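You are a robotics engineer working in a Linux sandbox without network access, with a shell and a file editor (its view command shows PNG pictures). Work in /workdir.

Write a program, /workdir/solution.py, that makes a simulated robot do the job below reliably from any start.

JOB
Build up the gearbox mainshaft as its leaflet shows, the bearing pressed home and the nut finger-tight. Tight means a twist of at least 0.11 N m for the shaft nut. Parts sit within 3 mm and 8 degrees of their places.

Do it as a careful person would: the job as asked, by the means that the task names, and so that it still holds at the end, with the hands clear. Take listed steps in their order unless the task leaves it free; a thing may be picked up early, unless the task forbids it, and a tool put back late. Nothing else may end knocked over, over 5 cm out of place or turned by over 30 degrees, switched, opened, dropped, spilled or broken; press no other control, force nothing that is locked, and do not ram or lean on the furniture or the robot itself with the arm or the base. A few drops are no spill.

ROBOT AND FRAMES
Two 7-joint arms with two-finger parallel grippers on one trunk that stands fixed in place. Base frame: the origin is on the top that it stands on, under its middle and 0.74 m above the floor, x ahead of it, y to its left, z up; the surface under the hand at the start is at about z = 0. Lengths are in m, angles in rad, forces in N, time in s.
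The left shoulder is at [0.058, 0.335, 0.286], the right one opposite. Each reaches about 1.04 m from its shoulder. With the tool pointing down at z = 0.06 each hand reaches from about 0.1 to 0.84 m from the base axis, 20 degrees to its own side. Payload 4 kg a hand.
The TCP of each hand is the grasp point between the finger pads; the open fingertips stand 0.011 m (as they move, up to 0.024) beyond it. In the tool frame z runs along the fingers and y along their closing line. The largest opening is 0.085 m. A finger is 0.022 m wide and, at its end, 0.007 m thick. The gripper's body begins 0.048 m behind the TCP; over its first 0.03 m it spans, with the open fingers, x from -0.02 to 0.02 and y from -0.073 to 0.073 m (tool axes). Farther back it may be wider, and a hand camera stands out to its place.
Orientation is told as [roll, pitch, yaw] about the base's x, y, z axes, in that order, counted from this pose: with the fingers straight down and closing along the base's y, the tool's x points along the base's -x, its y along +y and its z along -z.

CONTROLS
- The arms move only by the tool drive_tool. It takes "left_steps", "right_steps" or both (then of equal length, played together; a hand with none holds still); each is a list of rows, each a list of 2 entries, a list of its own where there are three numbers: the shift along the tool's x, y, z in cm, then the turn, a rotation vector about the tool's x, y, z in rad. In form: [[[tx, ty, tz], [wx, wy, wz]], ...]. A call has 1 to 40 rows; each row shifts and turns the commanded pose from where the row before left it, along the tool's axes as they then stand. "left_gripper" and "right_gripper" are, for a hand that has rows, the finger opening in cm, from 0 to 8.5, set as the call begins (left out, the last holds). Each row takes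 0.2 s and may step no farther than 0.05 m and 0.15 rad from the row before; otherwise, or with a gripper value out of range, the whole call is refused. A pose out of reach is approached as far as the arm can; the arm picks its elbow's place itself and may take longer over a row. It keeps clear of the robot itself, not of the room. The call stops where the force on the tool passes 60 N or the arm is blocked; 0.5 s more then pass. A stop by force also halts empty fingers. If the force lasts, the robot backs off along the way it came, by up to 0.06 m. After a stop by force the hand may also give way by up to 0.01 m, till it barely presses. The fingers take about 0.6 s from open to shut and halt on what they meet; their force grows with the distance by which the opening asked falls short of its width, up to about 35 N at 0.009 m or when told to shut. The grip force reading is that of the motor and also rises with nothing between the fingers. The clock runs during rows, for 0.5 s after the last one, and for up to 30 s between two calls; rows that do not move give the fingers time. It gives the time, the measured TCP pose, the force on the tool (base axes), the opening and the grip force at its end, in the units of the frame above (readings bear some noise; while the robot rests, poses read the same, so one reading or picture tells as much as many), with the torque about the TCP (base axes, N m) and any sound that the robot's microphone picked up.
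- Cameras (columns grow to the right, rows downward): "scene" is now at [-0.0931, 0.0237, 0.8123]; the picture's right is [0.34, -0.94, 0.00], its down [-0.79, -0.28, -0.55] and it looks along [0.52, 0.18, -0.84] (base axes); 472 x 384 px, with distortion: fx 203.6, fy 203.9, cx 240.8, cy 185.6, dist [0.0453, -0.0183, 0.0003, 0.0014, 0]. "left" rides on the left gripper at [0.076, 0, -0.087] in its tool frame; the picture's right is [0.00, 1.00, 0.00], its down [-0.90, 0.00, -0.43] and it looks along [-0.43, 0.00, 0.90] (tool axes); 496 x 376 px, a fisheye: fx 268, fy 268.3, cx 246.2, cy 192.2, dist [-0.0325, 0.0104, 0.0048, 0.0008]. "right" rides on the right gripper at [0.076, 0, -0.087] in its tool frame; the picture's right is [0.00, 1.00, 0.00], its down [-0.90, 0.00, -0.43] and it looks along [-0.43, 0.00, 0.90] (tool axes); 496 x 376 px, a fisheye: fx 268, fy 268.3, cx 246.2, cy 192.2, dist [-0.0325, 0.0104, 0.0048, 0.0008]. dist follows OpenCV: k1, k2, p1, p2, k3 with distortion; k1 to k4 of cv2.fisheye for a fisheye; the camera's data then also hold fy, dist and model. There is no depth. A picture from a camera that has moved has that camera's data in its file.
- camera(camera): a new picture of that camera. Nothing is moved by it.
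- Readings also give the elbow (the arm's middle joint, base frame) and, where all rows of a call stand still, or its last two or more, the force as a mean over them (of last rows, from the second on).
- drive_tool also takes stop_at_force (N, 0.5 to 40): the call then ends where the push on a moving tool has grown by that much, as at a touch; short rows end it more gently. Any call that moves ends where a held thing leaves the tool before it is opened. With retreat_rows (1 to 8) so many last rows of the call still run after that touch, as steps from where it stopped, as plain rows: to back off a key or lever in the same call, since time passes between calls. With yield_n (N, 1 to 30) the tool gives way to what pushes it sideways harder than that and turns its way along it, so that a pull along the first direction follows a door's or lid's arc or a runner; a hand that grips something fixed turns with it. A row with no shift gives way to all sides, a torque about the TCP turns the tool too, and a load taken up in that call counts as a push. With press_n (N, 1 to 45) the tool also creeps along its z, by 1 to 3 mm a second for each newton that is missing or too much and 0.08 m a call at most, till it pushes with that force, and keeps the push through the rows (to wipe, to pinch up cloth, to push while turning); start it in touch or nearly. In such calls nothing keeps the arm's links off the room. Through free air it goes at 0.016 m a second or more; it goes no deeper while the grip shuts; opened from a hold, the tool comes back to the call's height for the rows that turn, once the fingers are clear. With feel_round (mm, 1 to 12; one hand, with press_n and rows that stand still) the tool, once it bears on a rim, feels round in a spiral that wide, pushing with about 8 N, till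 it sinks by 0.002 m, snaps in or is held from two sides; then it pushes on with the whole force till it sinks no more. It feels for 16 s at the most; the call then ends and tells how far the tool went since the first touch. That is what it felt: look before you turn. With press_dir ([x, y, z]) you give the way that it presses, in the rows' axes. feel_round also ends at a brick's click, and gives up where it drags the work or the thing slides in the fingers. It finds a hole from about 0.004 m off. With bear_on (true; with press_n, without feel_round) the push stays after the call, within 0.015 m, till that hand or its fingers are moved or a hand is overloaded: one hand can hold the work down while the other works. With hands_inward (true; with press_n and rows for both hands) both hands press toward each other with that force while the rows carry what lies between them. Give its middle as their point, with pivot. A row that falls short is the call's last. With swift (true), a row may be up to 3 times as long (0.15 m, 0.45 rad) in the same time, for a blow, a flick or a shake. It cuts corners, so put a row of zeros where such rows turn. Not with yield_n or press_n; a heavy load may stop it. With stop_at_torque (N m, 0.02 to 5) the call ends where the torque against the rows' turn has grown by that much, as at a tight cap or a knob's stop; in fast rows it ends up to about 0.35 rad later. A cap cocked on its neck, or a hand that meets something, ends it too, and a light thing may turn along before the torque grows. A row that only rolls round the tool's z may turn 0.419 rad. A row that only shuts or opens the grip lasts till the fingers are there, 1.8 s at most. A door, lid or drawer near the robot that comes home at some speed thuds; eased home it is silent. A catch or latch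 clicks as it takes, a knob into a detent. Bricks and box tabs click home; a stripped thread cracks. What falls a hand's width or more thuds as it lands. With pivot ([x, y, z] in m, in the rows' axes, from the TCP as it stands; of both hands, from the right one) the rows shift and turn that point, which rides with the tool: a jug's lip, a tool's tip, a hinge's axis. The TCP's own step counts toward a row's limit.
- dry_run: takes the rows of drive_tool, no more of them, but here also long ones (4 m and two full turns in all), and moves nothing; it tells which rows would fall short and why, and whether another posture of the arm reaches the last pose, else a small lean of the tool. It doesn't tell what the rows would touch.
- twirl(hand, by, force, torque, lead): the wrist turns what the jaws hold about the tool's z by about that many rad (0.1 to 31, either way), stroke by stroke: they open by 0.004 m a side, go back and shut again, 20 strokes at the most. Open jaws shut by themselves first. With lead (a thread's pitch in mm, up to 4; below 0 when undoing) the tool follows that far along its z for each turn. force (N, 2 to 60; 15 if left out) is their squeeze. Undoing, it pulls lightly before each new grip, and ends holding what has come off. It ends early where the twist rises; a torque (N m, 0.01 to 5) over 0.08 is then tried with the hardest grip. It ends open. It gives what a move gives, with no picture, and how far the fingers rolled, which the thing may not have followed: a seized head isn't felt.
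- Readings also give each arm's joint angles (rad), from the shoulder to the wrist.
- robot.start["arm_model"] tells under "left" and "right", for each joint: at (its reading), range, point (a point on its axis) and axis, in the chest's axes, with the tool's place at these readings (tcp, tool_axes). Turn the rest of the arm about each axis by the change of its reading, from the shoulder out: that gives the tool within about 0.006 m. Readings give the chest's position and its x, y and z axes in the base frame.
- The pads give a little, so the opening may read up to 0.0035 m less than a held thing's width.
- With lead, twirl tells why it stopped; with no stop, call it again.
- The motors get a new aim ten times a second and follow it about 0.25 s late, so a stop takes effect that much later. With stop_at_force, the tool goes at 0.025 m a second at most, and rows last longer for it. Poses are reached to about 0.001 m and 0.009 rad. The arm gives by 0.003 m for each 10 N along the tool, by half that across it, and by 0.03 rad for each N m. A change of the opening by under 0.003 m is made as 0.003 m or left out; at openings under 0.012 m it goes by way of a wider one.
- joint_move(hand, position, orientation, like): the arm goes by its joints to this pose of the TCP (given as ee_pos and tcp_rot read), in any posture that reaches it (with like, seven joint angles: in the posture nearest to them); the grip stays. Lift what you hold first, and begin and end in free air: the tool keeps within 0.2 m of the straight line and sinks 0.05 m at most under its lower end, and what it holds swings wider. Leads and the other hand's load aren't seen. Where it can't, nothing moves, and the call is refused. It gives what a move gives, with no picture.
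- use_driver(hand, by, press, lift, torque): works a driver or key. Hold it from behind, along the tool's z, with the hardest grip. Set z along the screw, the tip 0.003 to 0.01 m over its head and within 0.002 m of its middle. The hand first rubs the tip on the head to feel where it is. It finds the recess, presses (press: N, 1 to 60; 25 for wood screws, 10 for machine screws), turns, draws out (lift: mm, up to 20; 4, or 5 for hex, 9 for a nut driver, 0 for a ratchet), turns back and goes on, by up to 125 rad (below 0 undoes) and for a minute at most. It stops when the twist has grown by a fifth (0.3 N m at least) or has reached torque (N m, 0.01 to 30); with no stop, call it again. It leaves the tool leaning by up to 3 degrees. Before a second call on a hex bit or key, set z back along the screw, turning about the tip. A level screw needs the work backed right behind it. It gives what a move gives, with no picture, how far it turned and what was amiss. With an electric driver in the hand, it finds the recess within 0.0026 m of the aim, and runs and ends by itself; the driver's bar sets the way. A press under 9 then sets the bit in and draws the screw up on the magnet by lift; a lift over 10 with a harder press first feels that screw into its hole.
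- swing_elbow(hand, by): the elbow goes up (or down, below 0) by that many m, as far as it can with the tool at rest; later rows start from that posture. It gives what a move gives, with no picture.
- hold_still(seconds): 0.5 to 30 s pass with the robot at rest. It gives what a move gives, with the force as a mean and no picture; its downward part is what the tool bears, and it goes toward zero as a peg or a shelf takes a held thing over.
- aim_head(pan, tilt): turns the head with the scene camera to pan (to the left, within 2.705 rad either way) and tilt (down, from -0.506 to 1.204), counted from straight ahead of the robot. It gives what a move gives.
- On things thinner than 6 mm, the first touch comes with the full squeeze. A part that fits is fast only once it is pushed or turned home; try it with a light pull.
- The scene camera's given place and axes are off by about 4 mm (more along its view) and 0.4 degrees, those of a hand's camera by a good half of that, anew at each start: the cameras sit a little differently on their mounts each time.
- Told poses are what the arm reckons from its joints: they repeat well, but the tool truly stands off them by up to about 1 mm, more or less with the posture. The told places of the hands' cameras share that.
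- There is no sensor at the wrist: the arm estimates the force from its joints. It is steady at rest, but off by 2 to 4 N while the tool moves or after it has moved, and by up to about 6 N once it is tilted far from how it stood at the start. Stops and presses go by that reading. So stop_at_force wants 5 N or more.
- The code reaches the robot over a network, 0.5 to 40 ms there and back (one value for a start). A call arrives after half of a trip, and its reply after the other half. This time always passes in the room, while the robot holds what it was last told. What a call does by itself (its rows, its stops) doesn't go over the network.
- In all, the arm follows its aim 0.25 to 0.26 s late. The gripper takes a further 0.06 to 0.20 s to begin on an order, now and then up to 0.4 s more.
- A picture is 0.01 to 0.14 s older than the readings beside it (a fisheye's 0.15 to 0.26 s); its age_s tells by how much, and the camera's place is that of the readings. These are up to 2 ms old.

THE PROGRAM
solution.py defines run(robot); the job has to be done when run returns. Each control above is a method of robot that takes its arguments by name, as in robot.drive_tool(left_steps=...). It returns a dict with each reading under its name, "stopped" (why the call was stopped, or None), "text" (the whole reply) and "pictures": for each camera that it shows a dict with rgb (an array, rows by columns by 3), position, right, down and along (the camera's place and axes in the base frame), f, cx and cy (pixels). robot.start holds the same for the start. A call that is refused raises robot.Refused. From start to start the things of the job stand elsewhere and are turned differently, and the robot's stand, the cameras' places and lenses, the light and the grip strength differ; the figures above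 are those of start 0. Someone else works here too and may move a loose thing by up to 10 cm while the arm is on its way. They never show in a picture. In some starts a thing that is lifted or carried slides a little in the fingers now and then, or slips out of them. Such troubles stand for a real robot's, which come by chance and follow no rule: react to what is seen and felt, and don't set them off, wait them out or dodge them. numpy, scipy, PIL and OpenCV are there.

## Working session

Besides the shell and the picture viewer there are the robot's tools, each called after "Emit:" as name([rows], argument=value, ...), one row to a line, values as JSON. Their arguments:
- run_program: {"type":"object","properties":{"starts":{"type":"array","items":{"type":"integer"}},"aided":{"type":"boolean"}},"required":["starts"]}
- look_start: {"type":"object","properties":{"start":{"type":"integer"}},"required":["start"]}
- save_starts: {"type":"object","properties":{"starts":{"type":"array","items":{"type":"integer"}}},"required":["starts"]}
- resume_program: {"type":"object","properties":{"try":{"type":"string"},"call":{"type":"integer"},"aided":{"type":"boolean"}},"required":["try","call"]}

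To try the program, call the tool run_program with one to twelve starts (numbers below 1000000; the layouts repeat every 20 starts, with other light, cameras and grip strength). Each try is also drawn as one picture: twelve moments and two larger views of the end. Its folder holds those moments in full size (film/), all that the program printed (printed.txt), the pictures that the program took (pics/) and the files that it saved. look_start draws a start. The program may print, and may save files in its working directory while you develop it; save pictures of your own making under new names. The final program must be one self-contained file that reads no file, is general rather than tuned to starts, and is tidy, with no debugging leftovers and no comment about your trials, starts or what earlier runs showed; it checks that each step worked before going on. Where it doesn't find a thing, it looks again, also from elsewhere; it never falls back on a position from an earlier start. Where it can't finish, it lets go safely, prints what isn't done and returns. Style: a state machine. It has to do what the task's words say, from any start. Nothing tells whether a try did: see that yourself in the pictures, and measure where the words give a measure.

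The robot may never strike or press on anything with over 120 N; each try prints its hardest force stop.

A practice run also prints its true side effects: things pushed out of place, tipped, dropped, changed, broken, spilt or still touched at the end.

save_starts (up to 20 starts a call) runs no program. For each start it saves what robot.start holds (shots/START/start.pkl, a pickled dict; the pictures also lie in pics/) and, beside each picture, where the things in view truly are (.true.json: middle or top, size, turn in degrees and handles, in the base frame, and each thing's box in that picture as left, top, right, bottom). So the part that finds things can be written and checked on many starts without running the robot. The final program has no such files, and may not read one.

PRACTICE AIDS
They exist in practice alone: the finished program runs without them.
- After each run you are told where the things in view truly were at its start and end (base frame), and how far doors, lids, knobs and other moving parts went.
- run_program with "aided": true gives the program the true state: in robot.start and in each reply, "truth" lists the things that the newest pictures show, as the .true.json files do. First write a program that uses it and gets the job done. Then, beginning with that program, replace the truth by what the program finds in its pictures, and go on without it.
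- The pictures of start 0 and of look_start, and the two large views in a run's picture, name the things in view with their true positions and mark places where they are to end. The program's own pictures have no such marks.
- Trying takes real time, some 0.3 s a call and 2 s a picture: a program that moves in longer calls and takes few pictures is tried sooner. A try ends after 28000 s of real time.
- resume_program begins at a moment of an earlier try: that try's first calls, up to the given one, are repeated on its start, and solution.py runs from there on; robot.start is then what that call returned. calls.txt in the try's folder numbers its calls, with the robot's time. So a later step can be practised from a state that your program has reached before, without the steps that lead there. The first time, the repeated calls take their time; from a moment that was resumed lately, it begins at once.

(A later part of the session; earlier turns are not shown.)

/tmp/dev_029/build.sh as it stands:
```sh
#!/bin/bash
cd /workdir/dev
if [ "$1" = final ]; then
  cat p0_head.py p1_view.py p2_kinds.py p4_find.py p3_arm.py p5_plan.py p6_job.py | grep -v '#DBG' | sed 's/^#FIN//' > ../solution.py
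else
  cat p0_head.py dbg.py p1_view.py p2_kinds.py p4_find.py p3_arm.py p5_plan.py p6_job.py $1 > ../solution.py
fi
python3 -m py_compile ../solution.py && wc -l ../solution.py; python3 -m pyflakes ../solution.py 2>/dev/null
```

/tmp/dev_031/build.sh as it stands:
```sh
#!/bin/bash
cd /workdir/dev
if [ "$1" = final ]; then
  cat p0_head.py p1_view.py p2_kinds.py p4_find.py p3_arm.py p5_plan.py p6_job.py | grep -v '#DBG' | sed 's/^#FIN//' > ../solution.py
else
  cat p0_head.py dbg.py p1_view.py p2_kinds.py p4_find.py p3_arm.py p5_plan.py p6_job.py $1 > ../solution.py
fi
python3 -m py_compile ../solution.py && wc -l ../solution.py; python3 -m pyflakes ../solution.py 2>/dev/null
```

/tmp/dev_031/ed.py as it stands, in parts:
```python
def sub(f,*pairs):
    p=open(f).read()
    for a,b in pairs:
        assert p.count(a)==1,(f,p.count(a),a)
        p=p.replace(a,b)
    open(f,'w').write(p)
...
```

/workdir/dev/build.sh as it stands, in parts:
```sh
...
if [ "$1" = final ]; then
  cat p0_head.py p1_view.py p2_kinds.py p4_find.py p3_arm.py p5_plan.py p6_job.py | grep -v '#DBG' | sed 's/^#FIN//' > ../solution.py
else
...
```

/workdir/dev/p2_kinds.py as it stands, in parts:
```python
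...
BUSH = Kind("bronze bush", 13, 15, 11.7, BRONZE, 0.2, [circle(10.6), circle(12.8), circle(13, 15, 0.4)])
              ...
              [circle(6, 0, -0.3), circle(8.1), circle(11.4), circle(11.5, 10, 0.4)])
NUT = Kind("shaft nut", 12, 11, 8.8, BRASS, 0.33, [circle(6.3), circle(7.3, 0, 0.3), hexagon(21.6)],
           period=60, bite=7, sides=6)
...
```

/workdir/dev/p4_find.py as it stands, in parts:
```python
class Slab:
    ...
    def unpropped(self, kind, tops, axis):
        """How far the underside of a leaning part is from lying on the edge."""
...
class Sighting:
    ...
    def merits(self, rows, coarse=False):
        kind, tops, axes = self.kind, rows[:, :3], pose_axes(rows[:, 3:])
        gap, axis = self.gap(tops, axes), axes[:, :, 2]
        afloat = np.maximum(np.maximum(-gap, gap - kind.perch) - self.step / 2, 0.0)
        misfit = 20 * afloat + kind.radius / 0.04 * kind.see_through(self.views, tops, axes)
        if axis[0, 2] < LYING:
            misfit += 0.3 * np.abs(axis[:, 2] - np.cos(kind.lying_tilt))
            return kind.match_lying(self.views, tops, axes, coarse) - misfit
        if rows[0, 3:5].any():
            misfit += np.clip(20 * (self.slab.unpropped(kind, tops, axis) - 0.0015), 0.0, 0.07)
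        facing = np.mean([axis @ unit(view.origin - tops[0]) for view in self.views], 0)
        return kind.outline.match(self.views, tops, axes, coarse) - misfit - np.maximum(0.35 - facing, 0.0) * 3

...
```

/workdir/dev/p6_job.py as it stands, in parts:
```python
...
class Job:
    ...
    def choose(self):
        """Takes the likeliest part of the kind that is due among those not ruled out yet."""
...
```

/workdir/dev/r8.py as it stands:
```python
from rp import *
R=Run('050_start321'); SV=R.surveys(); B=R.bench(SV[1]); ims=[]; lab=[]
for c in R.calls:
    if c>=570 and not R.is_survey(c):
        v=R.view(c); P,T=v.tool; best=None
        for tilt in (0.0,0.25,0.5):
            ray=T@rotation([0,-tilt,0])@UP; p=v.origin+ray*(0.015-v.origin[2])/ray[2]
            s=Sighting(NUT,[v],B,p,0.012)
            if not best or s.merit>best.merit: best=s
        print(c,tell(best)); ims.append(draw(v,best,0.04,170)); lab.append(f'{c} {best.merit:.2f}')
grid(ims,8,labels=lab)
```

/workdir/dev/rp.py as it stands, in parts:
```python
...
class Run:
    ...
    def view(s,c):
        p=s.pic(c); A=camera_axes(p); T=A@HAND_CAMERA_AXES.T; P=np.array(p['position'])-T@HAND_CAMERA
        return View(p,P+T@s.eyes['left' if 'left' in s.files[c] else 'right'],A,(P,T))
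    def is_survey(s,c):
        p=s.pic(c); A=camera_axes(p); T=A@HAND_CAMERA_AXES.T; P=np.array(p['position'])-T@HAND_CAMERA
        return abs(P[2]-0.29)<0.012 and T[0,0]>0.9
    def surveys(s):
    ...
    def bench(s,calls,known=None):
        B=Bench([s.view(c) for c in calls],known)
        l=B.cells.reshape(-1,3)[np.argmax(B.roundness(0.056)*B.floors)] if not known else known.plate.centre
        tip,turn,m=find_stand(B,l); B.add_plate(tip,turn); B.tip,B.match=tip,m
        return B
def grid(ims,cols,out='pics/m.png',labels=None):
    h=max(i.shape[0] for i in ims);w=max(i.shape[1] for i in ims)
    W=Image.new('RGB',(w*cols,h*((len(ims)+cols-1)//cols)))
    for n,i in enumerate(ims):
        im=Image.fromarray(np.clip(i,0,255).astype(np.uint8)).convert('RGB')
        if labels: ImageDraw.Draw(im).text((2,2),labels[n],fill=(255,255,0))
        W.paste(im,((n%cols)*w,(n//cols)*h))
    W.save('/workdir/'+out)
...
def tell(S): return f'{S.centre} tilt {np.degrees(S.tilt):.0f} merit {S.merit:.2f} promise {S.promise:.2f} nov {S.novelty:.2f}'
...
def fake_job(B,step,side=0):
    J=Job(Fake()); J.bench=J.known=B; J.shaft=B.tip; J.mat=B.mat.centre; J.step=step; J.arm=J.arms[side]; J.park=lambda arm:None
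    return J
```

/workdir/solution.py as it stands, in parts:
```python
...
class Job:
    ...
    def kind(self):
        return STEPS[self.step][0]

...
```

```bash
cd /workdir/dev; cat > /tmp/e3.py <<'EOF'
from ed import *
sub('p4_find.py',
 ("            misfit += np.clip(20 * (self.slab.unpropped(kind, tops, axis) - 0.0015), 0.0, 0.07)\n",
  "            most = 0.15 if kind.radius < 0.017 and self.novelty < 0.2 else 0.07\n            misfit += np.clip(20 * (self.slab.unpropped(kind, tops, axis) - 0.0015), 0.0, most)\n"),
)
sub('p2_kinds.py',("BRASS, 0.33,","BRASS, 0.31,"))
EOF
PYTHONPATH=. python3 /tmp/e3.py; export OMP_NUM_THREADS=1; python3 r8.py | cut -c1-50 | paste - - ; ./build.sh final; awk 'length>120' ../solution.py
```

```text
573 [0.297 0.204 0.035] tilt 10 merit 0.06 promise	577 [0.534 0.028 0.005] tilt 0 merit 0.33 promise 
604 [ 0.012 -0.05   0.014] tilt 59 merit 0.09 prom	630 [0.045 0.033 0.013] tilt 53 merit 0.10 promise
635 [0.256 0.639 0.005] tilt 0 merit 0.16 promise 	639 [0.317 0.636 0.005] tilt 0 merit 0.19 promise 
663 [ 0.329 -0.08   0.005] tilt 0 merit 0.07 promi	685 [0.193 0.636 0.011] tilt 34 merit 0.24 promise
692 [0.316 0.639 0.005] tilt 0 merit 0.28 promise 	719 [0.317 0.693 0.006] tilt 0 merit 0.23 promise 
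724 [0.359 0.015 0.025] tilt 91 merit 0.02 promise	728 [0.392 0.569 0.012] tilt 40 merit 0.15 promise
755 [0.361 0.076 0.025] tilt 90 merit 0.05 promise	759 [ 0.193 -0.072  0.013] tilt 41 merit 0.03 prom
786 [ 0.327 -0.08   0.006] tilt 0 merit 0.06 promi	807 [0.317 0.638 0.006] tilt 0 merit 0.28 promise 
831 [0.195 0.696 0.005] tilt 0 merit 0.23 promise 	839 [0.59  0.613 0.013] tilt 67 merit 0.09 promise
863 [ 0.315 -0.198  0.006] tilt 0 merit 0.06 promi	884 [0.476 0.709 0.013] tilt 44 merit 0.14 promise
906 [0.31  0.635 0.005] tilt 0 merit 0.25 promise 	910 [0.362 0.425 0.025] tilt 91 merit 0.05 promise
935 [0.256 0.694 0.011] tilt 39 merit 0.18 promise	940 [ 0.366 -0.191  0.005] tilt 0 merit 0.16 promi
1533 ../solution.py
```

```bash
cd /workdir/dev; sed -i 's/BRASS, 0.31,/BRASS, 0.33,/' p2_kinds.py; ./build.sh final; cp ../solution.py cand_052.py
```

```text
1533 ../solution.py
```

Emit:
run_program(starts=[320,321,327,328,329,330,331])

```text
start 320: the program ran to its end; ended at 954 s after 511 calls; force stops 0; side effects: none; picture: runs/052_start320/film.png
truly, at the start (base frame, m): thrust collar middle [0.46, 0.485, 0.022], turned -90.0 degrees; bronze bush middle [0.522, 0.426, 0.008], turned 58.0 degrees; large golden gear middle [0.368, 0.401, 0.019], turned -160.0 degrees; thrust collar middle [0.378, 0.475, 0.015], turned -94.0 degrees; double sliding gear middle [0.245, 0.312, 0.029], turned 92.0 degrees; thrust collar middle [0.445, 0.163, 0.015], turned -79.0 degrees; bronze bush middle [0.377, -0.068, 0.008], turned 41.0 degrees; black gear middle [0.381, 0.065, 0.019], turned -11.0 degrees; small splined gear middle [0.454, 0.229, 0.019], turned -95.0 degrees; thrust collar middle [0.459, 0.014, 0.022], turned -94.0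 degrees; seal sleeve middle [0.217, 0.224, 0.017], turned 89.0 degrees; ball bearing middle [0.25, 0.152, 0.018], turned -57.0 degrees; shaft nut middle [0.274, 0.221, 0.018], turned 153.0 degrees; burnt armature middle [0.44, -0.104, 0.06], turned -90.0 degrees; spark plug middle [0.487, 0.592, 0.048], turned -90.0 degrees; new armature middle [0.44, -0.176, 0.06], turned -90.0 degrees
truly, at the end (base frame, m): large golden gear middle [0.364, 0.25, 0.071], turned -169.0 degrees; double sliding gear middle [0.365, 0.25, 0.102], turned 150.0 degrees; thrust collar middle [0.365, 0.25, 0.082], turned 172.0 degrees; black gear middle [0.365, 0.25, 0.132], turned -1.0 degrees; small splined gear middle [0.365, 0.25, 0.147], turned -30.0 degrees; thrust collar middle [0.365, 0.251, 0.157], turned -168.0 degrees; seal sleeve middle [0.365, 0.25, 0.178], turned -61.0 degrees; ball bearing middle [0.365, 0.25, 0.167], turned -147.0 degrees; shaft nut middle [0.365, 0.25, 0.188], turned 60.0 degrees; starter case middle [0.355, -0.335, 0.071], turned -90.0 degrees; new armature middle [0.44, -0.176, 0.06], turned -90.0 degrees; starter motor leaflet middle [0.659, -0.335, 0.133], turned -90.0 degrees; burnt armature middle [0.44, -0.104, 0.06], turned -90.0 degrees; cam carrier middle [0.355, 0.69, 0.009], turned -90.0 degrees; brush plate middle [0.295, -0.205, 0.006], turned -90.0 degrees; armature stand middle [0.44, -0.14, 0.015], turned -90.0 degrees
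seal sleeve: something else lies there
The mainshaft is built up.

start 321: the program ran to its end; ended at 1011 s after 583 calls; force stops 0; side effects: none; picture: runs/052_start321/film.png
truly, at the start (base frame, m): thrust collar middle [0.36, 0.485, 0.022], turned -90.0 degrees; bronze bush middle [0.149, 0.363, 0.02], turned 39.0 degrees; large golden gear middle [0.25, 0.41, 0.019], turned -118.0 degrees; thrust collar middle [0.36, 0.423, 0.022], turned -90.0 degrees; double sliding gear middle [0.094, 0.43, 0.02], turned -2.0 degrees; thrust collar middle [0.308, 0.122, 0.015], turned -119.0 degrees; bronze bush middle [0.126, 0.183, 0.02], turned 77.0 degrees; black gear middle [0.159, 0.073, 0.019], turned 131.0 degrees; small splined gear middle [0.279, 0.057, 0.019], turned 155.0 degrees; thrust collar middle [0.36, 0.015, 0.022], turned -90.0 degrees; seal sleeve middle [0.336, 0.34, 0.017], turned 161.0 degrees; ball bearing middle [0.145, 0.292, 0.018], turned -167.0 degrees; shaft nut middle [0.533, 0.027, 0.006], turned -117.0 degrees; spark plug middle [0.387, 0.592, 0.048], turned -90.0 degrees; dowel pin middle [0.387, 0.63, 0.021], turned -90.0 degrees; dowel pin middle [0.387, 0.668, 0.021], turned -90.0 degrees
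truly, at the end (base frame, m): thrust collar middle [0.265, 0.25, 0.082], turned -44.0 degrees; large golden gear middle [0.265, 0.249, 0.071], turned 174.0 degrees; double sliding gear middle [0.265, 0.25, 0.102], turned -29.0 degrees; black gear middle [0.265, 0.251, 0.132], turned -163.0 degrees; small splined gear middle [0.265, 0.25, 0.147], turned 151.0 degrees; thrust collar middle [0.265, 0.25, 0.157], turned -90.0 degrees; seal sleeve middle [0.265, 0.25, 0.178], turned 177.0 degrees; ball bearing middle [0.265, 0.25, 0.167], turned 88.0 degrees; shaft nut middle [0.265, 0.25, 0.188], turned -61.0 degrees; starter motor leaflet middle [0.559, -0.335, 0.133], turned -90.0 degrees; new armature middle [0.34, -0.176, 0.06], turned -90.0 degrees; starter case middle [0.255, -0.335, 0.071], turned -90.0 degrees; cam carrier middle [0.255, 0.69, 0.009], turned -90.0 degrees; blue inlet camshaft middle [0.352, 1.035, 0.034], turned -90.0 degrees; cylinder head leaflet middle [0.559, 0.83, 0.133], turned -90.0 degrees; burnt armature middle [0.34, -0.104, 0.06], turned -90.0 degrees
double sliding gear: something else lies there
The mainshaft is built up.

start 327: the program ran to its end; ended at 1057 s after 580 calls; force stops 0; side effects: none; picture: runs/052_start327/film.png
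truly, at the start (base frame, m): thrust collar middle [0.342, 0.234, 0.015], turned -116.0 degrees; bronze bush middle [0.147, 0.108, 0.013], turned -91.0 degrees; large golden gear middle [0.14, 0.174, 0.014], turned -129.0 degrees; thrust collar middle [0.308, 0.175, 0.015], turned -69.0 degrees; double sliding gear middle [0.33, -0.082, 0.029], turned -180.0 degrees; thrust collar middle [0.412, -0.068, 0.015], turned -92.0 degrees; bronze bush middle [0.482, -0.218, 0.008], turned 54.0 degrees; black gear middle [0.341, -0.17, 0.019], turned -96.0 degrees; small splined gear middle [0.222, -0.18, 0.019], turned 43.0 degrees; thrust collar middle [0.41, -0.185, 0.022], turned -90.0 degrees; seal sleeve middle [0.228, -0.114, 0.017], turned 118.0 degrees; ball bearing middle [0.21, -0.038, 0.018], turned -7.0 degrees; shaft nut middle [0.328, -0.281, 0.006], turned 80.0 degrees; mainshaft leaflet middle [0.607, 0.116, 0.133], turned -86.0 degrees; gearbox mainshaft middle [0.315, 0.05, 0.104], turned -90.0 degrees; burnt armature middle [0.39, -0.304, 0.06], turned -90.0 degrees
truly, at the end (base frame, m): bronze bush middle [0.315, 0.05, 0.132], turned -10.0 degrees; large golden gear middle [0.316, 0.05, 0.071], turned 88.0 degrees; double sliding gear middle [0.315, 0.05, 0.102], turned 90.0 degrees; black gear middle [0.316, 0.05, 0.132], turned -90.0 degrees; small splined gear middle [0.315, 0.05, 0.147], turned 150.0 degrees; seal sleeve middle [0.315, 0.05, 0.178], turned 118.0 degrees; ball bearing middle [0.315, 0.05, 0.167], turned 8.0 degrees; shaft nut middle [0.315, 0.05, 0.188], turned -179.0 degrees; starter case middle [0.305, -0.535, 0.071], turned -90.0 degrees; new armature middle [0.39, -0.376, 0.06], turned -90.0 degrees; cam carrier middle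 [0.305, 0.49, 0.009], turned -90.0 degrees; brush plate middle [0.245, -0.405, 0.006], turned -90.0 degrees; blue inlet camshaft middle [0.402, 0.835, 0.034], turned -90.0 degrees; burnt armature middle [0.39, -0.304, 0.06], turned -90.0 degrees; starter motor leaflet middle [0.609, -0.535, 0.133], turned -90.0 degrees; cam carrier middle [0.305, 0.438, 0.009], turned -90.0 degrees
bronze bush: has been moved
bronze bush: something else lies there
The mainshaft is built up.

start 328: the program ran to its end; ended at 1211 s after 721 calls; force stops 0; side effects: none; picture: runs/052_start328/film.png
truly, at the start (base frame, m): thrust collar middle [0.268, 0.113, 0.015], turned -130.0 degrees; bronze bush middle [0.116, -0.024, 0.02], turned 49.0 degrees; large golden gear middle [0.08, 0.167, 0.007], turned -108.0 degrees; thrust collar middle [0.313, 0.208, 0.015], turned -58.0 degrees; double sliding gear middle [0.173, 0.182, 0.029], turned 169.0 degrees; thrust collar middle [0.299, -0.218, 0.015], turned -81.0 degrees; bronze bush middle [0.435, 0.131, 0.008], turned 89.0 degrees; black gear middle [0.289, -0.146, 0.019], turned -116.0 degrees; small splined gear middle [0.183, -0.118, 0.019], turned 75.0 degrees; thrust collar middle [0.36, -0.235, 0.022], turned -90.0 degrees; seal sleeve middle [0.388, -0.047, 0.017], turned 156.0 degrees; ball bearing middle [0.273, 0.275, 0.016], turned -174.0 degrees; shaft nut middle [0.192, -0.185, 0.018], turned -100.0 degrees; mainshaft leaflet middle [0.562, -0.028, 0.133], turned -90.0 degrees; spark plug middle [0.387, 0.342, 0.048], turned -90.0 degrees; dowel pin middle [0.387, 0.38, 0.021], turned -90.0 degrees
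truly, at the end (base frame, m): large golden gear middle [0.265, -0.001, 0.071], turned -166.0 degrees; double sliding gear middle [0.265, 0.0, 0.102], turned 150.0 degrees; black gear middle [0.266, -0.001, 0.132], turned -120.0 degrees; small splined gear middle [0.265, 0.0, 0.147], turned -90.0 degrees; seal sleeve middle [0.265, 0.0, 0.178], turned 80.0 degrees; ball bearing middle [0.265, 0.0, 0.167], turned 70.0 degrees; shaft nut middle [0.265, 0.0, 0.188], turned -60.0 degrees; starter case middle [0.255, -0.585, 0.071], turned -90.0 degrees; new armature middle [0.34, -0.426, 0.06], turned -90.0 degrees; starter motor leaflet middle [0.559, -0.585, 0.133], turned -90.0 degrees; cam carrier middle [0.255, 0.44, 0.009], turned -90.0 degrees; cylinder head leaflet middle [0.558, 0.58, 0.133], turned -90.0 degrees; brush plate middle [0.195, -0.455, 0.006], turned -90.0 degrees; burnt armature middle [0.34, -0.354, 0.06], turned -90.0 degrees; dowel pin middle [0.387, 0.418, 0.021], turned -90.0 degrees; cam carrier middle [0.255, 0.388, 0.009], turned -90.0 degrees
bronze bush: the grip is not as wide as the part
bronze bush: has been moved
The mainshaft is built up.

start 329: the program ran to its end; ended at 1597 s after 905 calls; force stops 0; side effects: none; picture: runs/052_start329/film.png
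truly, at the start (base frame, m): thrust collar middle [0.36, 0.485, 0.022], turned -90.0 degrees; bronze bush middle [0.116, 0.142, 0.02], turned 73.0 degrees; large golden gear middle [0.444, 0.519, 0.007], turned -109.0 degrees; thrust collar middle [0.294, 0.344, 0.015], turned -66.0 degrees; double sliding gear middle [0.149, 0.235, 0.029], turned -157.0 degrees; thrust collar middle [0.296, 0.017, 0.015], turned -88.0 degrees; bronze bush middle [0.096, 0.082, 0.008], turned 110.0 degrees; black gear middle [0.283, 0.13, 0.019], turned 133.0 degrees; small splined gear middle [0.19, 0.105, 0.019], turned 165.0 degrees; thrust collar middle [0.362, 0.103, 0.019], turned -92.0 degrees; seal sleeve middle [0.358, 0.293, 0.017], turned -44.0 degrees; ball bearing middle [0.193, 0.443, 0.018], turned 140.0 degrees; shaft nut middle [0.267, 0.438, 0.018], turned -35.0 degrees; burnt armature middle [0.34, -0.104, 0.06], turned -90.0 degrees; new armature middle [0.34, -0.176, 0.06], turned -90.0 degrees; spark plug middle [0.387, 0.592, 0.048], turned -90.0 degrees
truly, at the end (base frame, m): large golden gear middle [0.265, 0.249, 0.071], turned 119.0 degrees; double sliding gear middle [0.265, 0.25, 0.102], turned 30.0 degrees; thrust collar middle [0.265, 0.25, 0.082], turned 167.0 degrees; black gear middle [0.266, 0.25, 0.132], turned 75.0 degrees; small splined gear middle [0.265, 0.25, 0.147], turned 91.0 degrees; thrust collar middle [0.265, 0.25, 0.157], turned 132.0 degrees; seal sleeve middle [0.265, 0.25, 0.178], turned -44.0 degrees; ball bearing middle [0.265, 0.25, 0.167], turned 31.0 degrees; shaft nut middle [0.265, 0.25, 0.188], turned -60.0 degrees; starter motor leaflet middle [0.559, -0.335, 0.133], turned -90.0 degrees; new armature middle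 [0.34, -0.176, 0.06], turned -90.0 degrees; starter case middle [0.255, -0.335, 0.071], turned -90.0 degrees; blue inlet camshaft middle [0.352, 1.035, 0.034], turned -90.0 degrees; cam carrier middle [0.255, 0.69, 0.009], turned -90.0 degrees; cylinder head leaflet middle [0.559, 0.83, 0.133], turned -90.0 degrees; burnt armature middle [0.34, -0.104, 0.06], turned -90.0 degrees
thrust collar: slipped out of the fingers
thrust collar: slipped out of the fingers
double sliding gear: something else lies there
double sliding gear: slipped out of the fingers
double sliding gear: is not as it was seen
double sliding gear: has been moved
double sliding gear: the grip is not as wide as the part
bronze bush: something else lies there
bronze bush: a finger met something
thrust collar: slipped out of the fingers
thrust collar: a finger met something
thrust collar: a finger met something
The mainshaft is built up.

start 330: the program ran to its end; ended at 1146 s after 638 calls; force stops 0; side effects: none; picture: runs/052_start330/film.png
truly, at the start (base frame, m): thrust collar middle [0.46, 0.485, 0.022], turned -90.0 degrees; bronze bush middle [0.297, 0.341, 0.02], turned -78.0 degrees; large golden gear middle [0.346, 0.404, 0.019], turned -6.0 degrees; thrust collar middle [0.418, 0.423, 0.015], turned -89.0 degrees; double sliding gear middle [0.518, 0.446, 0.02], turned -96.0 degrees; thrust collar middle [0.375, 0.055, 0.015], turned -64.0 degrees; bronze bush middle [0.432, 0.349, 0.02], turned -37.0 degrees; black gear middle [0.521, -0.055, 0.007], turned 5.0 degrees; small splined gear middle [0.527, 0.106, 0.007], turned 10.0 degrees; thrust collar middle [0.46, 0.015, 0.022], turned -90.0 degrees; seal sleeve middle [0.14, 0.316, 0.005],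 turned 4.0 degrees; ball bearing middle [0.527, 0.284, 0.006], turned -104.0 degrees; shaft nut middle [0.349, 0.113, 0.018], turned -55.0 degrees; burnt armature middle [0.44, -0.104, 0.06], turned -90.0 degrees; gearbox mainshaft middle [0.365, 0.25, 0.104], turned -90.0 degrees; end cover middle [0.295, -0.11, 0.014], turned -90.0 degrees
truly, at the end (base frame, m): large golden gear middle [0.366, 0.251, 0.071], turned -9.0 degrees; thrust collar middle [0.365, 0.25, 0.082], turned -133.0 degrees; double sliding gear middle [0.365, 0.25, 0.102], turned 28.0 degrees; black gear middle [0.365, 0.25, 0.132], turned -46.0 degrees; small splined gear middle [0.364, 0.25, 0.147], turned -151.0 degrees; thrust collar middle [0.364, 0.25, 0.157], turned -151.0 degrees; seal sleeve middle [0.365, 0.25, 0.178], turned -134.0 degrees; ball bearing middle [0.365, 0.25, 0.167], turned -15.0 degrees; shaft nut middle [0.365, 0.25, 0.188], turned -61.0 degrees; starter case middle [0.355, -0.335, 0.071], turned -90.0 degrees; new armature middle [0.44, -0.176, 0.06], turned -90.0 degrees; starter motor leaflet middle [0.659, -0.335, 0.133], turned -90.0 degrees; cam carrier middle [0.355, 0.69, 0.009], turned -90.0 degrees; burnt armature middle [0.44, -0.104, 0.06], turned -90.0 degrees; brush plate middle [0.295, -0.205, 0.006], turned -90.0 degrees; blue inlet camshaft middle [0.452, 1.035, 0.034], turned -90.0 degrees
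small splined gear: slipped out of the fingers
ball bearing: a finger met something
ball bearing: has been moved
seal sleeve: something else lies there
The mainshaft is built up.

start 331: the program ran to its end; ended at 1041 s after 587 calls; force stops 0; side effects: none; picture: runs/052_start331/film.png
truly, at the start (base frame, m): thrust collar middle [0.317, 0.472, 0.015], turned -99.0 degrees; bronze bush middle [0.145, 0.19, 0.008], turned 67.0 degrees; large golden gear middle [0.305, 0.559, 0.013], turned -84.0 degrees; thrust collar middle [0.41, 0.423, 0.022], turned -90.0 degrees; double sliding gear middle [0.268, 0.095, 0.029], turned -12.0 degrees; thrust collar middle [0.361, 0.029, 0.015], turned -84.0 degrees; bronze bush middle [0.28, 0.031, 0.02], turned 52.0 degrees; black gear middle [0.411, 0.15, 0.019], turned -103.0 degrees; small splined gear middle [0.211, 0.224, 0.019], turned 71.0 degrees; thrust collar middle [0.41, 0.016, 0.022], turned -88.0 degrees; seal sleeve middle [0.283, 0.366, 0.017], turned 114.0 degrees; ball bearing middle [0.36, 0.365, 0.018], turned 94.0 degrees; shaft nut middle [0.086, 0.247, 0.006], turned -144.0 degrees; burnt armature middle [0.39, -0.104, 0.06], turned -90.0 degrees; new armature middle [0.39, -0.176, 0.06], turned -90.0 degrees; gearbox mainshaft middle [0.315, 0.25, 0.104], turned -90.0 degrees
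truly, at the end (base frame, m): large golden gear middle [0.315, 0.25, 0.071], turned -84.0 degrees; thrust collar middle [0.315, 0.25, 0.082], turned -72.0 degrees; double sliding gear middle [0.315, 0.25, 0.102], turned -30.0 degrees; thrust collar middle [0.315, 0.25, 0.157], turned -99.0 degrees; black gear middle [0.315, 0.249, 0.132], turned 135.0 degrees; small splined gear middle [0.315, 0.25, 0.147], turned -31.0 degrees; seal sleeve middle [0.315, 0.25, 0.178], turned 102.0 degrees; ball bearing middle [0.315, 0.25, 0.167], turned 94.0 degrees; shaft nut middle [0.315, 0.25, 0.188], turned 120.0 degrees; starter case middle [0.305, -0.335, 0.071], turned -90.0 degrees; starter motor leaflet middle [0.609, -0.335, 0.133], turned -90.0 degrees; new armature middle [0.39, -0.176, 0.06], turned -90.0 degrees; burnt armature middle [0.39, -0.104, 0.06], turned -90.0 degrees; cam carrier middle [0.305, 0.69, 0.009], turned -90.0 degrees; blue inlet camshaft middle [0.402, 1.035, 0.034], turned -90.0 degrees; brush plate middle [0.245, -0.205, 0.006], turned -90.0 degrees
bronze bush: is not as it was seen
bronze bush: has been moved
The mainshaft is built up.
```

```bash
cd /workdir/dev; cp ../solution.py good_052.py
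```

```text
(no output)
```

Emit:
run_program(starts=[332,333,334,335,336,337,338])

```text
start 332: the program ran to its end; ended at 1010 s after 562 calls; force stops 0; side effects: none; picture: runs/053_start332/film.png
truly, at the start (base frame, m): thrust collar middle [0.346, 0.478, 0.015], turned -69.0 degrees; bronze bush middle [0.404, 0.159, 0.02], turned 8.0 degrees; large golden gear middle [0.51, 0.232, 0.015], turned 141.0 degrees; thrust collar middle [0.46, 0.423, 0.022], turned -90.0 degrees; double sliding gear middle [0.276, 0.395, 0.029], turned 119.0 degrees; thrust collar middle [0.46, 0.077, 0.022], turned -90.0 degrees; bronze bush middle [0.201, 0.242, 0.013], turned 35.0 degrees; black gear middle [0.53, -0.017, 0.007], turned 170.0 degrees; small splined gear middle [0.265, 0.293, 0.019], turned 46.0 degrees; thrust collar middle [0.423, 0.015, 0.015], turned -91.0 degrees; seal sleeve middle [0.455, 0.14, 0.017], turned 54.0 degrees; ball bearing middle [0.377, 0.365, 0.018], turned 18.0 degrees; shaft nut middle [0.26, 0.205, 0.018], turned 59.0 degrees; burnt armature middle [0.44, -0.104, 0.06], turned -90.0 degrees; end cover middle [0.295, -0.11, 0.014], turned -90.0 degrees; new armature middle [0.44, -0.176, 0.06], turned -90.0 degrees
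truly, at the end (base frame, m): large golden gear middle [0.366, 0.25, 0.071], turned -107.0 degrees; thrust collar middle [0.365, 0.25, 0.157], turned -91.0 degrees; double sliding gear middle [0.365, 0.25, 0.102], turned -151.0 degrees; thrust collar middle [0.364, 0.25, 0.082], turned -90.0 degrees; black gear middle [0.365, 0.25, 0.132], turned 148.0 degrees; small splined gear middle [0.365, 0.25, 0.147], turned -31.0 degrees; seal sleeve middle [0.365, 0.25, 0.178], turned 100.0 degrees; ball bearing middle [0.365, 0.25, 0.167], turned 17.0 degrees; shaft nut middle [0.365, 0.25, 0.188], turned -61.0 degrees; starter case middle [0.355, -0.335, 0.071], turned -90.0 degrees; new armature middle [0.44, -0.176, 0.06], turned -90.0 degrees; starter motor leaflet middle [0.659, -0.335, 0.133], turned -90.0 degrees; burnt armature middle [0.44, -0.104, 0.06], turned -90.0 degrees; brush plate middle [0.295, -0.205, 0.006], turned -90.0 degrees; cam carrier middle [0.355, 0.69, 0.009], turned -90.0 degrees; armature stand middle [0.44, -0.14, 0.015], turned -90.0 degrees
double sliding gear: something else lies there
The mainshaft is built up.

start 333: the program ran to its end; ended at 1210 s after 656 calls; force stops 0; side effects: none; picture: runs/053_start333/film.png
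truly, at the start (base frame, m): thrust collar middle [0.343, 0.455, 0.015], turned -86.0 degrees; bronze bush middle [0.205, 0.265, 0.02], turned -150.0 degrees; large golden gear middle [0.344, 0.358, 0.019], turned 108.0 degrees; thrust collar middle [0.41, 0.423, 0.022], turned -90.0 degrees; double sliding gear middle [0.436, 0.197, 0.029], turned 134.0 degrees; thrust collar middle [0.355, 0.015, 0.015], turned -82.0 degrees; bronze bush middle [0.258, 0.395, 0.02], turned 20.0 degrees; black gear middle [0.476, -0.028, 0.007], turned 49.0 degrees; small splined gear middle [0.244, 0.052, 0.019], turned 98.0 degrees; thrust collar middle [0.312, 0.076, 0.015], turned -82.0 degrees; seal sleeve middle [0.209, 0.176, 0.017], turned -69.0 degrees; ball bearing middle [0.149, 0.126, 0.012], turned 111.0 degrees; shaft nut middle [0.279, 0.128, 0.018], turned 6.0 degrees; spark plug middle [0.437, 0.592, 0.048], turned -90.0 degrees; carrier nut middle [0.36, 0.58, 0.006], turned -90.0 degrees; dowel pin middle [0.437, 0.63, 0.021], turned -90.0 degrees
truly, at the end (base frame, m): large golden gear middle [0.314, 0.25, 0.071], turned 101.0 degrees; double sliding gear middle [0.315, 0.25, 0.102], turned -30.0 degrees; thrust collar middle [0.315, 0.25, 0.157], turned -51.0 degrees; black gear middle [0.315, 0.25, 0.132], turned 30.0 degrees; small splined gear middle [0.315, 0.251, 0.147], turned 91.0 degrees; thrust collar middle [0.315, 0.25, 0.082], turned -42.0 degrees; seal sleeve middle [0.315, 0.25, 0.178], turned -100.0 degrees; ball bearing middle [0.315, 0.25, 0.167], turned -98.0 degrees; shaft nut middle [0.315, 0.25, 0.188], turned -60.0 degrees; starter case middle [0.305, -0.335, 0.071], turned -90.0 degrees; starter motor leaflet middle [0.609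, -0.335, 0.133], turned -90.0 degrees; new armature middle [0.39, -0.176, 0.06], turned -90.0 degrees; cam carrier middle [0.305, 0.69, 0.009], turned -90.0 degrees; burnt armature middle [0.39, -0.104, 0.06], turned -90.0 degrees; blue inlet camshaft middle [0.402, 1.035, 0.034], turned -90.0 degrees; cam carrier middle [0.305, 0.638, 0.009], turned -90.0 degrees
bronze bush: the grip is not as wide as the part
bronze bush: has been moved
bronze bush: has been moved
bronze bush: has been moved
bronze bush: something else lies there
seal sleeve: something else lies there
The mainshaft is built up.

start 334: the program ran to its end; ended at 990 s after 564 calls; force stops 0; side effects: none; picture: runs/053_start334/film.png
truly, at the start (base frame, m): thrust collar middle [0.36, 0.485, 0.022], turned -87.0 degrees; bronze bush middle [0.224, 0.415, 0.02], turned 180.0 degrees; large golden gear middle [0.291, 0.435, 0.019], turned -8.0 degrees; thrust collar middle [0.333, 0.352, 0.015], turned -56.0 degrees; double sliding gear middle [0.272, 0.088, 0.029], turned 67.0 degrees; thrust collar middle [0.353, 0.143, 0.015], turned -103.0 degrees; bronze bush middle [0.376, 0.222, 0.02], turned 129.0 degrees; black gear middle [0.121, 0.242, 0.019], turned 70.0 degrees; small splined gear middle [0.082, 0.045, 0.007], turned -4.0 degrees; thrust collar middle [0.36, 0.015, 0.022], turned -90.0 degrees; seal sleeve middle [0.42, 0.309, 0.005], turned 122.0 degrees; ball bearing middle [0.204, 0.347, 0.018], turned 92.0 degrees; shaft nut middle [0.148, 0.08, 0.018], turned -107.0 degrees; spark plug middle [0.387, 0.592, 0.048], turned -90.0 degrees; dowel pin middle [0.387, 0.63, 0.021], turned -90.0 degrees; carrier nut middle [0.31, 0.58, 0.006], turned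 -90.0 degrees
truly, at the end (base frame, m): large golden gear middle [0.266, 0.25, 0.071], turned 1.0 degrees; double sliding gear middle [0.265, 0.25, 0.102], turned 29.0 degrees; thrust collar middle [0.265, 0.25, 0.082], turned -42.0 degrees; black gear middle [0.265, 0.249, 0.132], turned 179.0 degrees; small splined gear middle [0.265, 0.25, 0.147], turned -92.0 degrees; thrust collar middle [0.265, 0.25, 0.157], turned -90.0 degrees; seal sleeve middle [0.265, 0.25, 0.178], turned -148.0 degrees; ball bearing middle [0.265, 0.25, 0.167], turned 2.0 degrees; shaft nut middle [0.265, 0.25, 0.188], turned -59.0 degrees; starter motor leaflet middle [0.559, -0.335, 0.133], turned -90.0 degrees; new armature middle [0.34, -0.176, 0.06], turned -90.0 degrees; starter case middle [0.255, -0.335, 0.071], turned -90.0 degrees; blue inlet camshaft middle [0.352, 1.035, 0.034], turned -90.0 degrees; cylinder head leaflet middle [0.559, 0.83, 0.133], turned -90.0 degrees; cam carrier middle [0.255, 0.69, 0.009], turned -90.0 degrees; burnt armature middle [0.34, -0.104, 0.06], turned -90.0 degrees
The mainshaft is built up.

start 335: the program ran to its end; ended at 1031 s after 580 calls; force stops 0; side effects: none; picture: runs/053_start335/film.png
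truly, at the start (base frame, m): thrust collar middle [0.356, 0.608, 0.015], turned -94.0 degrees; bronze bush middle [0.149, 0.604, 0.008], turned -135.0 degrees; large golden gear middle [0.196, 0.708, 0.007], turned 23.0 degrees; thrust collar middle [0.371, 0.553, 0.015], turned -56.0 degrees; double sliding gear middle [0.146, 0.454, 0.022], turned 71.0 degrees; thrust collar middle [0.359, 0.251, 0.015], turned -99.0 degrees; bronze bush middle [0.35, 0.307, 0.02], turned -120.0 degrees; black gear middle [0.421, 0.417, 0.019], turned -31.0 degrees; small splined gear middle [0.465, 0.135, 0.007], turned 26.0 degrees; thrust collar middle [0.356, 0.187, 0.015], turned -84.0 degrees; seal sleeve middle [0.479, 0.238, 0.005], turned 95.0 degrees; ball bearing middle [0.295, 0.571, 0.018], turned 81.0 degrees; shaft nut middle [0.266, 0.313, 0.018], turned 44.0 degrees; burnt armature middle [0.39, 0.046, 0.06], turned -90.0 degrees; new armature middle [0.39, -0.026, 0.06], turned -90.0 degrees; spark plug middle [0.437, 0.742, 0.048], turned -90.0 degrees
truly, at the end (base frame, m): thrust collar middle [0.315, 0.4, 0.082], turned -72.0 degrees; large golden gear middle [0.315, 0.399, 0.071], turned -20.0 degrees; double sliding gear middle [0.315, 0.4, 0.102], turned 90.0 degrees; black gear middle [0.314, 0.4, 0.132], turned -61.0 degrees; small splined gear middle [0.315, 0.4, 0.147], turned 30.0 degrees; seal sleeve middle [0.315, 0.4, 0.178], turned 18.0 degrees; ball bearing middle [0.315, 0.4, 0.167], turned 39.0 degrees; shaft nut middle [0.315, 0.4, 0.188], turned 0.0 degrees; new armature middle [0.39, -0.026, 0.06], turned -90.0 degrees; starter case middle [0.305, -0.185, 0.071], turned -90.0 degrees; cam carrier middle [0.305, 0.84, 0.009], turned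 -90.0 degrees; cam carrier middle [0.305, 0.788, 0.009], turned -90.0 degrees; burnt armature middle [0.39, 0.046, 0.06], turned -90.0 degrees; carrier nut middle [0.19, 0.78, 0.006], turned -90.0 degrees; starter motor leaflet middle [0.609, -0.185, 0.133], turned -90.0 degrees; carrier nut middle [0.214, 0.747, 0.006], turned -80.0 degrees
thrust collar: the grip is not as wide as the part
thrust collar: has been moved
double sliding gear: something else lies there
seal sleeve: a finger met something
The mainshaft is built up.

start 336: the program ran to its end; ended at 1098 s after 640 calls; force stops 0; side effects: none; picture: runs/053_start336/film.png
truly, at the start (base frame, m): thrust collar middle [0.36, 0.485, 0.022], turned -90.0 degrees; bronze bush middle [0.173, 0.292, 0.02], turned -109.0 degrees; large golden gear middle [0.131, 0.45, 0.019], turned 145.0 degrees; thrust collar middle [0.3, 0.378, 0.015], turned -85.0 degrees; double sliding gear middle [0.256, 0.461, 0.029], turned 99.0 degrees; thrust collar middle [0.309, 0.13, 0.015], turned -120.0 degrees; bronze bush middle [0.408, -0.02, 0.008], turned 125.0 degrees; black gear middle [0.279, 0.045, 0.019], turned -173.0 degrees; small splined gear middle [0.168, 0.139, 0.019], turned -50.0 degrees; thrust collar middle [0.36, 0.015, 0.022], turned -90.0 degrees; seal sleeve middle [0.178, -0.017, 0.017], turned 148.0 degrees; ball bearing middle [0.362, 0.326, 0.018], turned -100.0 degrees; shaft nut middle [0.158, 0.049, 0.018], turned -86.0 degrees; spark plug middle [0.387, 0.592, 0.048], turned -90.0 degrees; burnt armature middle [0.34, -0.104, 0.06], turned -90.0 degrees; dowel pin middle [0.387, 0.63, 0.021], turned -90.0 degrees
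truly, at the end (base frame, m): large golden gear middle [0.265, 0.251, 0.071], turned -19.0 degrees; double sliding gear middle [0.265, 0.25, 0.102], turned 91.0 degrees; thrust collar middle [0.265, 0.249, 0.157], turned 105.0 degrees; black gear middle [0.264, 0.249, 0.132], turned 167.0 degrees; small splined gear middle [0.265, 0.25, 0.147], turned -90.0 degrees; thrust collar middle [0.265, 0.25, 0.082], turned -119.0 degrees; seal sleeve middle [0.265, 0.25, 0.178], turned 117.0 degrees; ball bearing middle [0.265, 0.25, 0.167], turned -102.0 degrees; shaft nut middle [0.265, 0.25, 0.188], turned -60.0 degrees; starter motor leaflet middle [0.559, -0.335, 0.133], turned -90.0 degrees; new armature middle [0.34, -0.176, 0.06], turned -90.0 degrees; starter case middle [0.255, -0.335, 0.071], turned -90.0 degrees; burnt armature middle [0.34, -0.104, 0.06], turned -90.0 degrees; blue inlet camshaft middle [0.352, 1.035, 0.034], turned -90.0 degrees; cam carrier middle [0.255, 0.69, 0.009], turned -90.0 degrees; cylinder head leaflet middle [0.559, 0.83, 0.133], turned -90.0 degrees
thrust collar: slipped out of the fingers
thrust collar: something else lies there
The mainshaft is built up.

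start 337: the program ran to its end; ended at 1253 s after 698 calls; force stops 0; side effects: none; picture: runs/053_start337/film.png
truly, at the start (base frame, m): thrust collar middle [0.41, 0.585, 0.022], turned -90.0 degrees; bronze bush middle [0.431, 0.341, 0.02], turned -29.0 degrees; large golden gear middle [0.296, 0.515, 0.019], turned -158.0 degrees; thrust collar middle [0.356, 0.439, 0.015], turned -91.0 degrees; double sliding gear middle [0.494, 0.622, 0.017], turned -56.0 degrees; thrust collar middle [0.41, 0.177, 0.022], turned -90.0 degrees; bronze bush middle [0.186, 0.354, 0.02], turned -60.0 degrees; black gear middle [0.148, 0.18, 0.014], turned -115.0 degrees; small splined gear middle [0.327, 0.144, 0.019], turned -88.0 degrees; thrust collar middle [0.41, 0.115, 0.022], turned -90.0 degrees; seal sleeve middle [0.453, 0.253, 0.011], turned 54.0 degrees; ball bearing middle [0.321, 0.206, 0.018], turned 25.0 degrees; shaft nut middle [0.412, 0.473, 0.018], turned 134.0 degrees; burnt armature middle [0.39, -0.004, 0.06], turned -90.0 degrees; new armature middle [0.39, -0.076, 0.06], turned -90.0 degrees; armature stand middle [0.39, -0.04, 0.015], turned -90.0 degrees
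truly, at the end (base frame, m): large golden gear middle [0.315, 0.349, 0.071], turned -169.0 degrees; double sliding gear middle [0.315, 0.35, 0.102], turned -149.0 degrees; thrust collar middle [0.315, 0.35, 0.157], turned -90.0 degrees; black gear middle [0.314, 0.35, 0.132], turned -43.0 degrees; small splined gear middle [0.315, 0.35, 0.147], turned -90.0 degrees; thrust collar middle [0.315, 0.35, 0.082], turned -15.0 degrees; seal sleeve middle [0.315, 0.35, 0.178], turned -73.0 degrees; ball bearing middle [0.315, 0.35, 0.167], turned 24.0 degrees; shaft nut middle [0.315, 0.35, 0.188], turned 120.0 degrees; new armature middle [0.39, -0.076, 0.06], turned -90.0 degrees; starter case middle [0.305, -0.235, 0.071], turned -90.0 degrees; burnt armature middle [0.39, -0.004, 0.06], turned -90.0 degrees; starter motor leaflet middle [0.609, -0.235, 0.133], turned -90.0 degrees; cam carrier middle [0.305, 0.79, 0.009], turned -90.0 degrees; cam carrier middle [0.305, 0.738, 0.009], turned -90.0 degrees; carrier nut middle [0.19, 0.73, 0.006], turned -90.0 degrees
bronze bush: slipped out of the fingers
bronze bush: no way to look at it
bronze bush: something else lies there
large golden gear: slipped out of the fingers
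bronze bush: something else lies there
seal sleeve: something else lies there
The mainshaft is built up.

start 338: the program ran to its end; ended at 967 s after 543 calls; force stops 0; side effects: none; picture: runs/053_start338/film.png
truly, at the start (base frame, m): thrust collar middle [0.371, 0.222, 0.015], turned -75.0 degrees; bronze bush middle [0.415, 0.149, 0.02], turned -87.0 degrees; large golden gear middle [0.334, -0.137, 0.019], turned -49.0 degrees; thrust collar middle [0.35, 0.126, 0.015], turned -77.0 degrees; double sliding gear middle [0.191, -0.134, 0.02], turned -136.0 degrees; thrust collar middle [0.427, -0.107, 0.015], turned -119.0 degrees; bronze bush middle [0.262, -0.067, 0.02], turned 15.0 degrees; black gear middle [0.343, -0.252, 0.019], turned -172.0 degrees; small splined gear middle [0.278, 0.107, 0.019], turned 17.0 degrees; thrust collar middle [0.409, -0.194, 0.015], turned -82.0 degrees; seal sleeve middle [0.627, -0.192, 0.005], turned 5.0 degrees; ball bearing middle [0.354, 0.336, 0.014], turned -102.0 degrees; shaft nut middle [0.274, 0.032, 0.018], turned -89.0 degrees; gearbox mainshaft middle [0.365, 0.0, 0.104], turned -90.0 degrees; burnt armature middle [0.44, -0.354, 0.06], turned -90.0 degrees; mainshaft leaflet middle [0.618, 0.082, 0.133], turned -88.0 degrees
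truly, at the end (base frame, m): large golden gear middle [0.365, 0.0, 0.071], turned -39.0 degrees; double sliding gear middle [0.365, 0.0, 0.102], turned 31.0 degrees; black gear middle [0.365, 0.001, 0.132], turned -135.0 degrees; small splined gear middle [0.365, 0.001, 0.147], turned 30.0 degrees; seal sleeve middle [0.365, 0.0, 0.178], turned 65.0 degrees; ball bearing middle [0.365, 0.0, 0.167], turned -16.0 degrees; shaft nut middle [0.365, 0.0, 0.188], turned -119.0 degrees; starter case middle [0.355, -0.585, 0.071], turned -90.0 degrees; new armature middle [0.44, -0.426, 0.06], turned -90.0 degrees; brush plate middle [0.295, -0.455, 0.006], turned -90.0 degrees; cam carrier middle [0.355, 0.44, 0.009], turned -90.0 degrees; blue inlet camshaft middle [0.452, 0.785, 0.034], turned -90.0 degrees; burnt armature middle [0.44, -0.354, 0.06], turned -90.0 degrees; end cover middle [0.295, -0.36, 0.014], turned -90.0 degrees; cam carrier middle [0.355, 0.388, 0.009], turned -90.0 degrees; carrier nut middle [0.24, 0.38, 0.006], turned -90.0 degrees
thrust collar: the grip is not as wide as the part
thrust collar: has been moved
The mainshaft is built up.
```

```bash
cd /workdir/dev; cat > r9.py <<'EOF'
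from rp import *
R=Run(sys.argv[1]); SV=R.surveys(); print(SV)
lo,hi=int(sys.argv[2]),int(sys.argv[3]); ims=[]; lab=[]
for c in R.calls:
    if lo<=c<=hi and not R.is_survey(c):
        v=R.view(c); ims.append(cv2.resize(v.rgb,None,fx=0.55,fy=0.55,interpolation=cv2.INTER_AREA)); lab.append(f'{c} {v.origin.round(3)}')
grid(ims[:15],5,labels=lab[:15])
EOF
export OMP_NUM_THREADS=1; python3 r9.py 053_start333 50 230
```

```text
[[8, 10, 12, 14, 16, 18, 21, 23], [249, 251, 253, 255, 257, 259, 265, 267], [276, 278, 280, 282, 284, 286, 289, 291], [300, 302, 304, 306, 308, 310, 316, 318], [324, 326, 329, 331, 333, 335, 337, 339]]
```

View /workdir/pics/m.png

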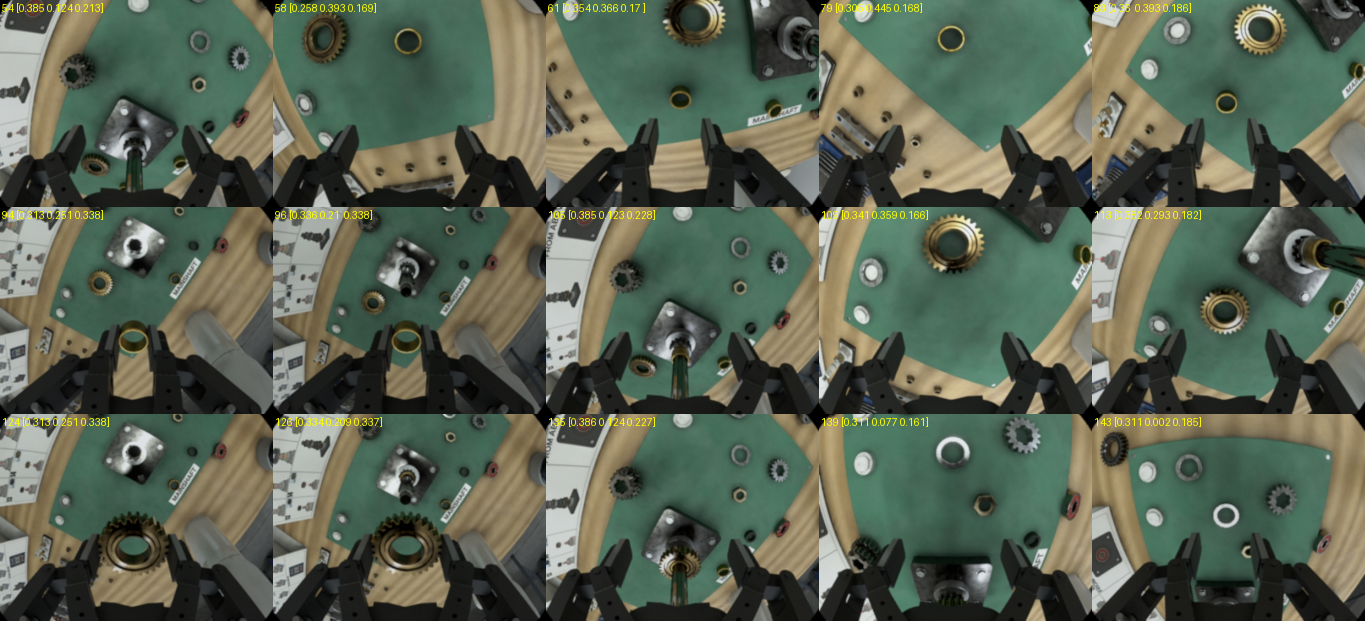

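```bash
cd /workdir/dev; export OMP_NUM_THREADS=1; python3 r9.py 053_start333 215 380; cat > r10.py <<'EOF'
from rp import *
R=Run('053_start333'); SV=R.surveys()
for calls in SV[1:]:
    B=R.bench(calls); J=fake_job(B,6); J.choose()
    for s in [J.part]+J.candidates[BUSH][::-1][:4]: print('  ',tell(s))
    print()
EOF
python3 r10.py
```

```text
[[8, 10, 12, 14, 16, 18, 21, 23], [249, 251, 253, 255, 257, 259, 265, 267], [276, 278, 280, 282, 284, 286, 289, 291], [300, 302, 304, 306, 308, 310, 316, 318], [324, 326, 329, 331, 333, 335, 337, 339]]
   [0.189 0.243 0.02 ] tilt 0 merit 0.26 promise 0.26 nov 0.00
   [0.355 0.575 0.006] tilt 0 merit 0.21 promise 0.21 nov 0.00
   [0.279 0.127 0.018] tilt 0 merit 0.19 promise 0.19 nov 0.00
   [0.144 0.131 0.006] tilt 0 merit 0.06 promise 0.06 nov 0.00
   [0.355 0.015 0.016] tilt 0 merit 0.05 promise 0.05 nov 0.00

   [0.19  0.243 0.02 ] tilt 0 merit 0.27 promise 0.27 nov 0.00
   [0.279 0.127 0.018] tilt 0 merit 0.20 promise 0.20 nov 0.00
   [0.244 0.64  0.008] tilt 0 merit 0.10 promise 0.10 nov 0.00
   [0.356 0.017 0.018] tilt 0 merit 0.09 promise 0.09 nov 0.00
   [ 0.368 -0.19   0.006] tilt 0 merit 0.14 promise 0.08 nov 0.00

   [0.188 0.242 0.018] tilt 0 merit 0.28 promise 0.28 nov 0.00
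   [0.356 0.013 0.018] tilt 0 merit 0.17 promise 0.17 nov 0.00
   [0.279 0.126 0.018] tilt 0 merit 0.16 promise 0.16 nov 0.00
   [0.143 0.119 0.009] tilt 0 merit 0.06 promise 0.06 nov 0.00
   [0.244 0.638 0.009] tilt 0 merit 0.03 promise 0.03 nov 0.00

   [0.189 0.244 0.02 ] tilt 0 merit 0.30 promise 0.30 nov 0.00
   [0.28  0.127 0.018] tilt 0 merit 0.18 promise 0.18 nov 0.00
   [ 0.366 -0.187  0.006] tilt 0 merit 0.20 promise 0.15 nov 0.00
   [ 0.409 -0.083  0.006] tilt 0 merit 0.11 promise 0.11 nov 0.00
   [0.144 0.131 0.006] tilt 0 merit 0.07 promise 0.07 nov 0.00
```

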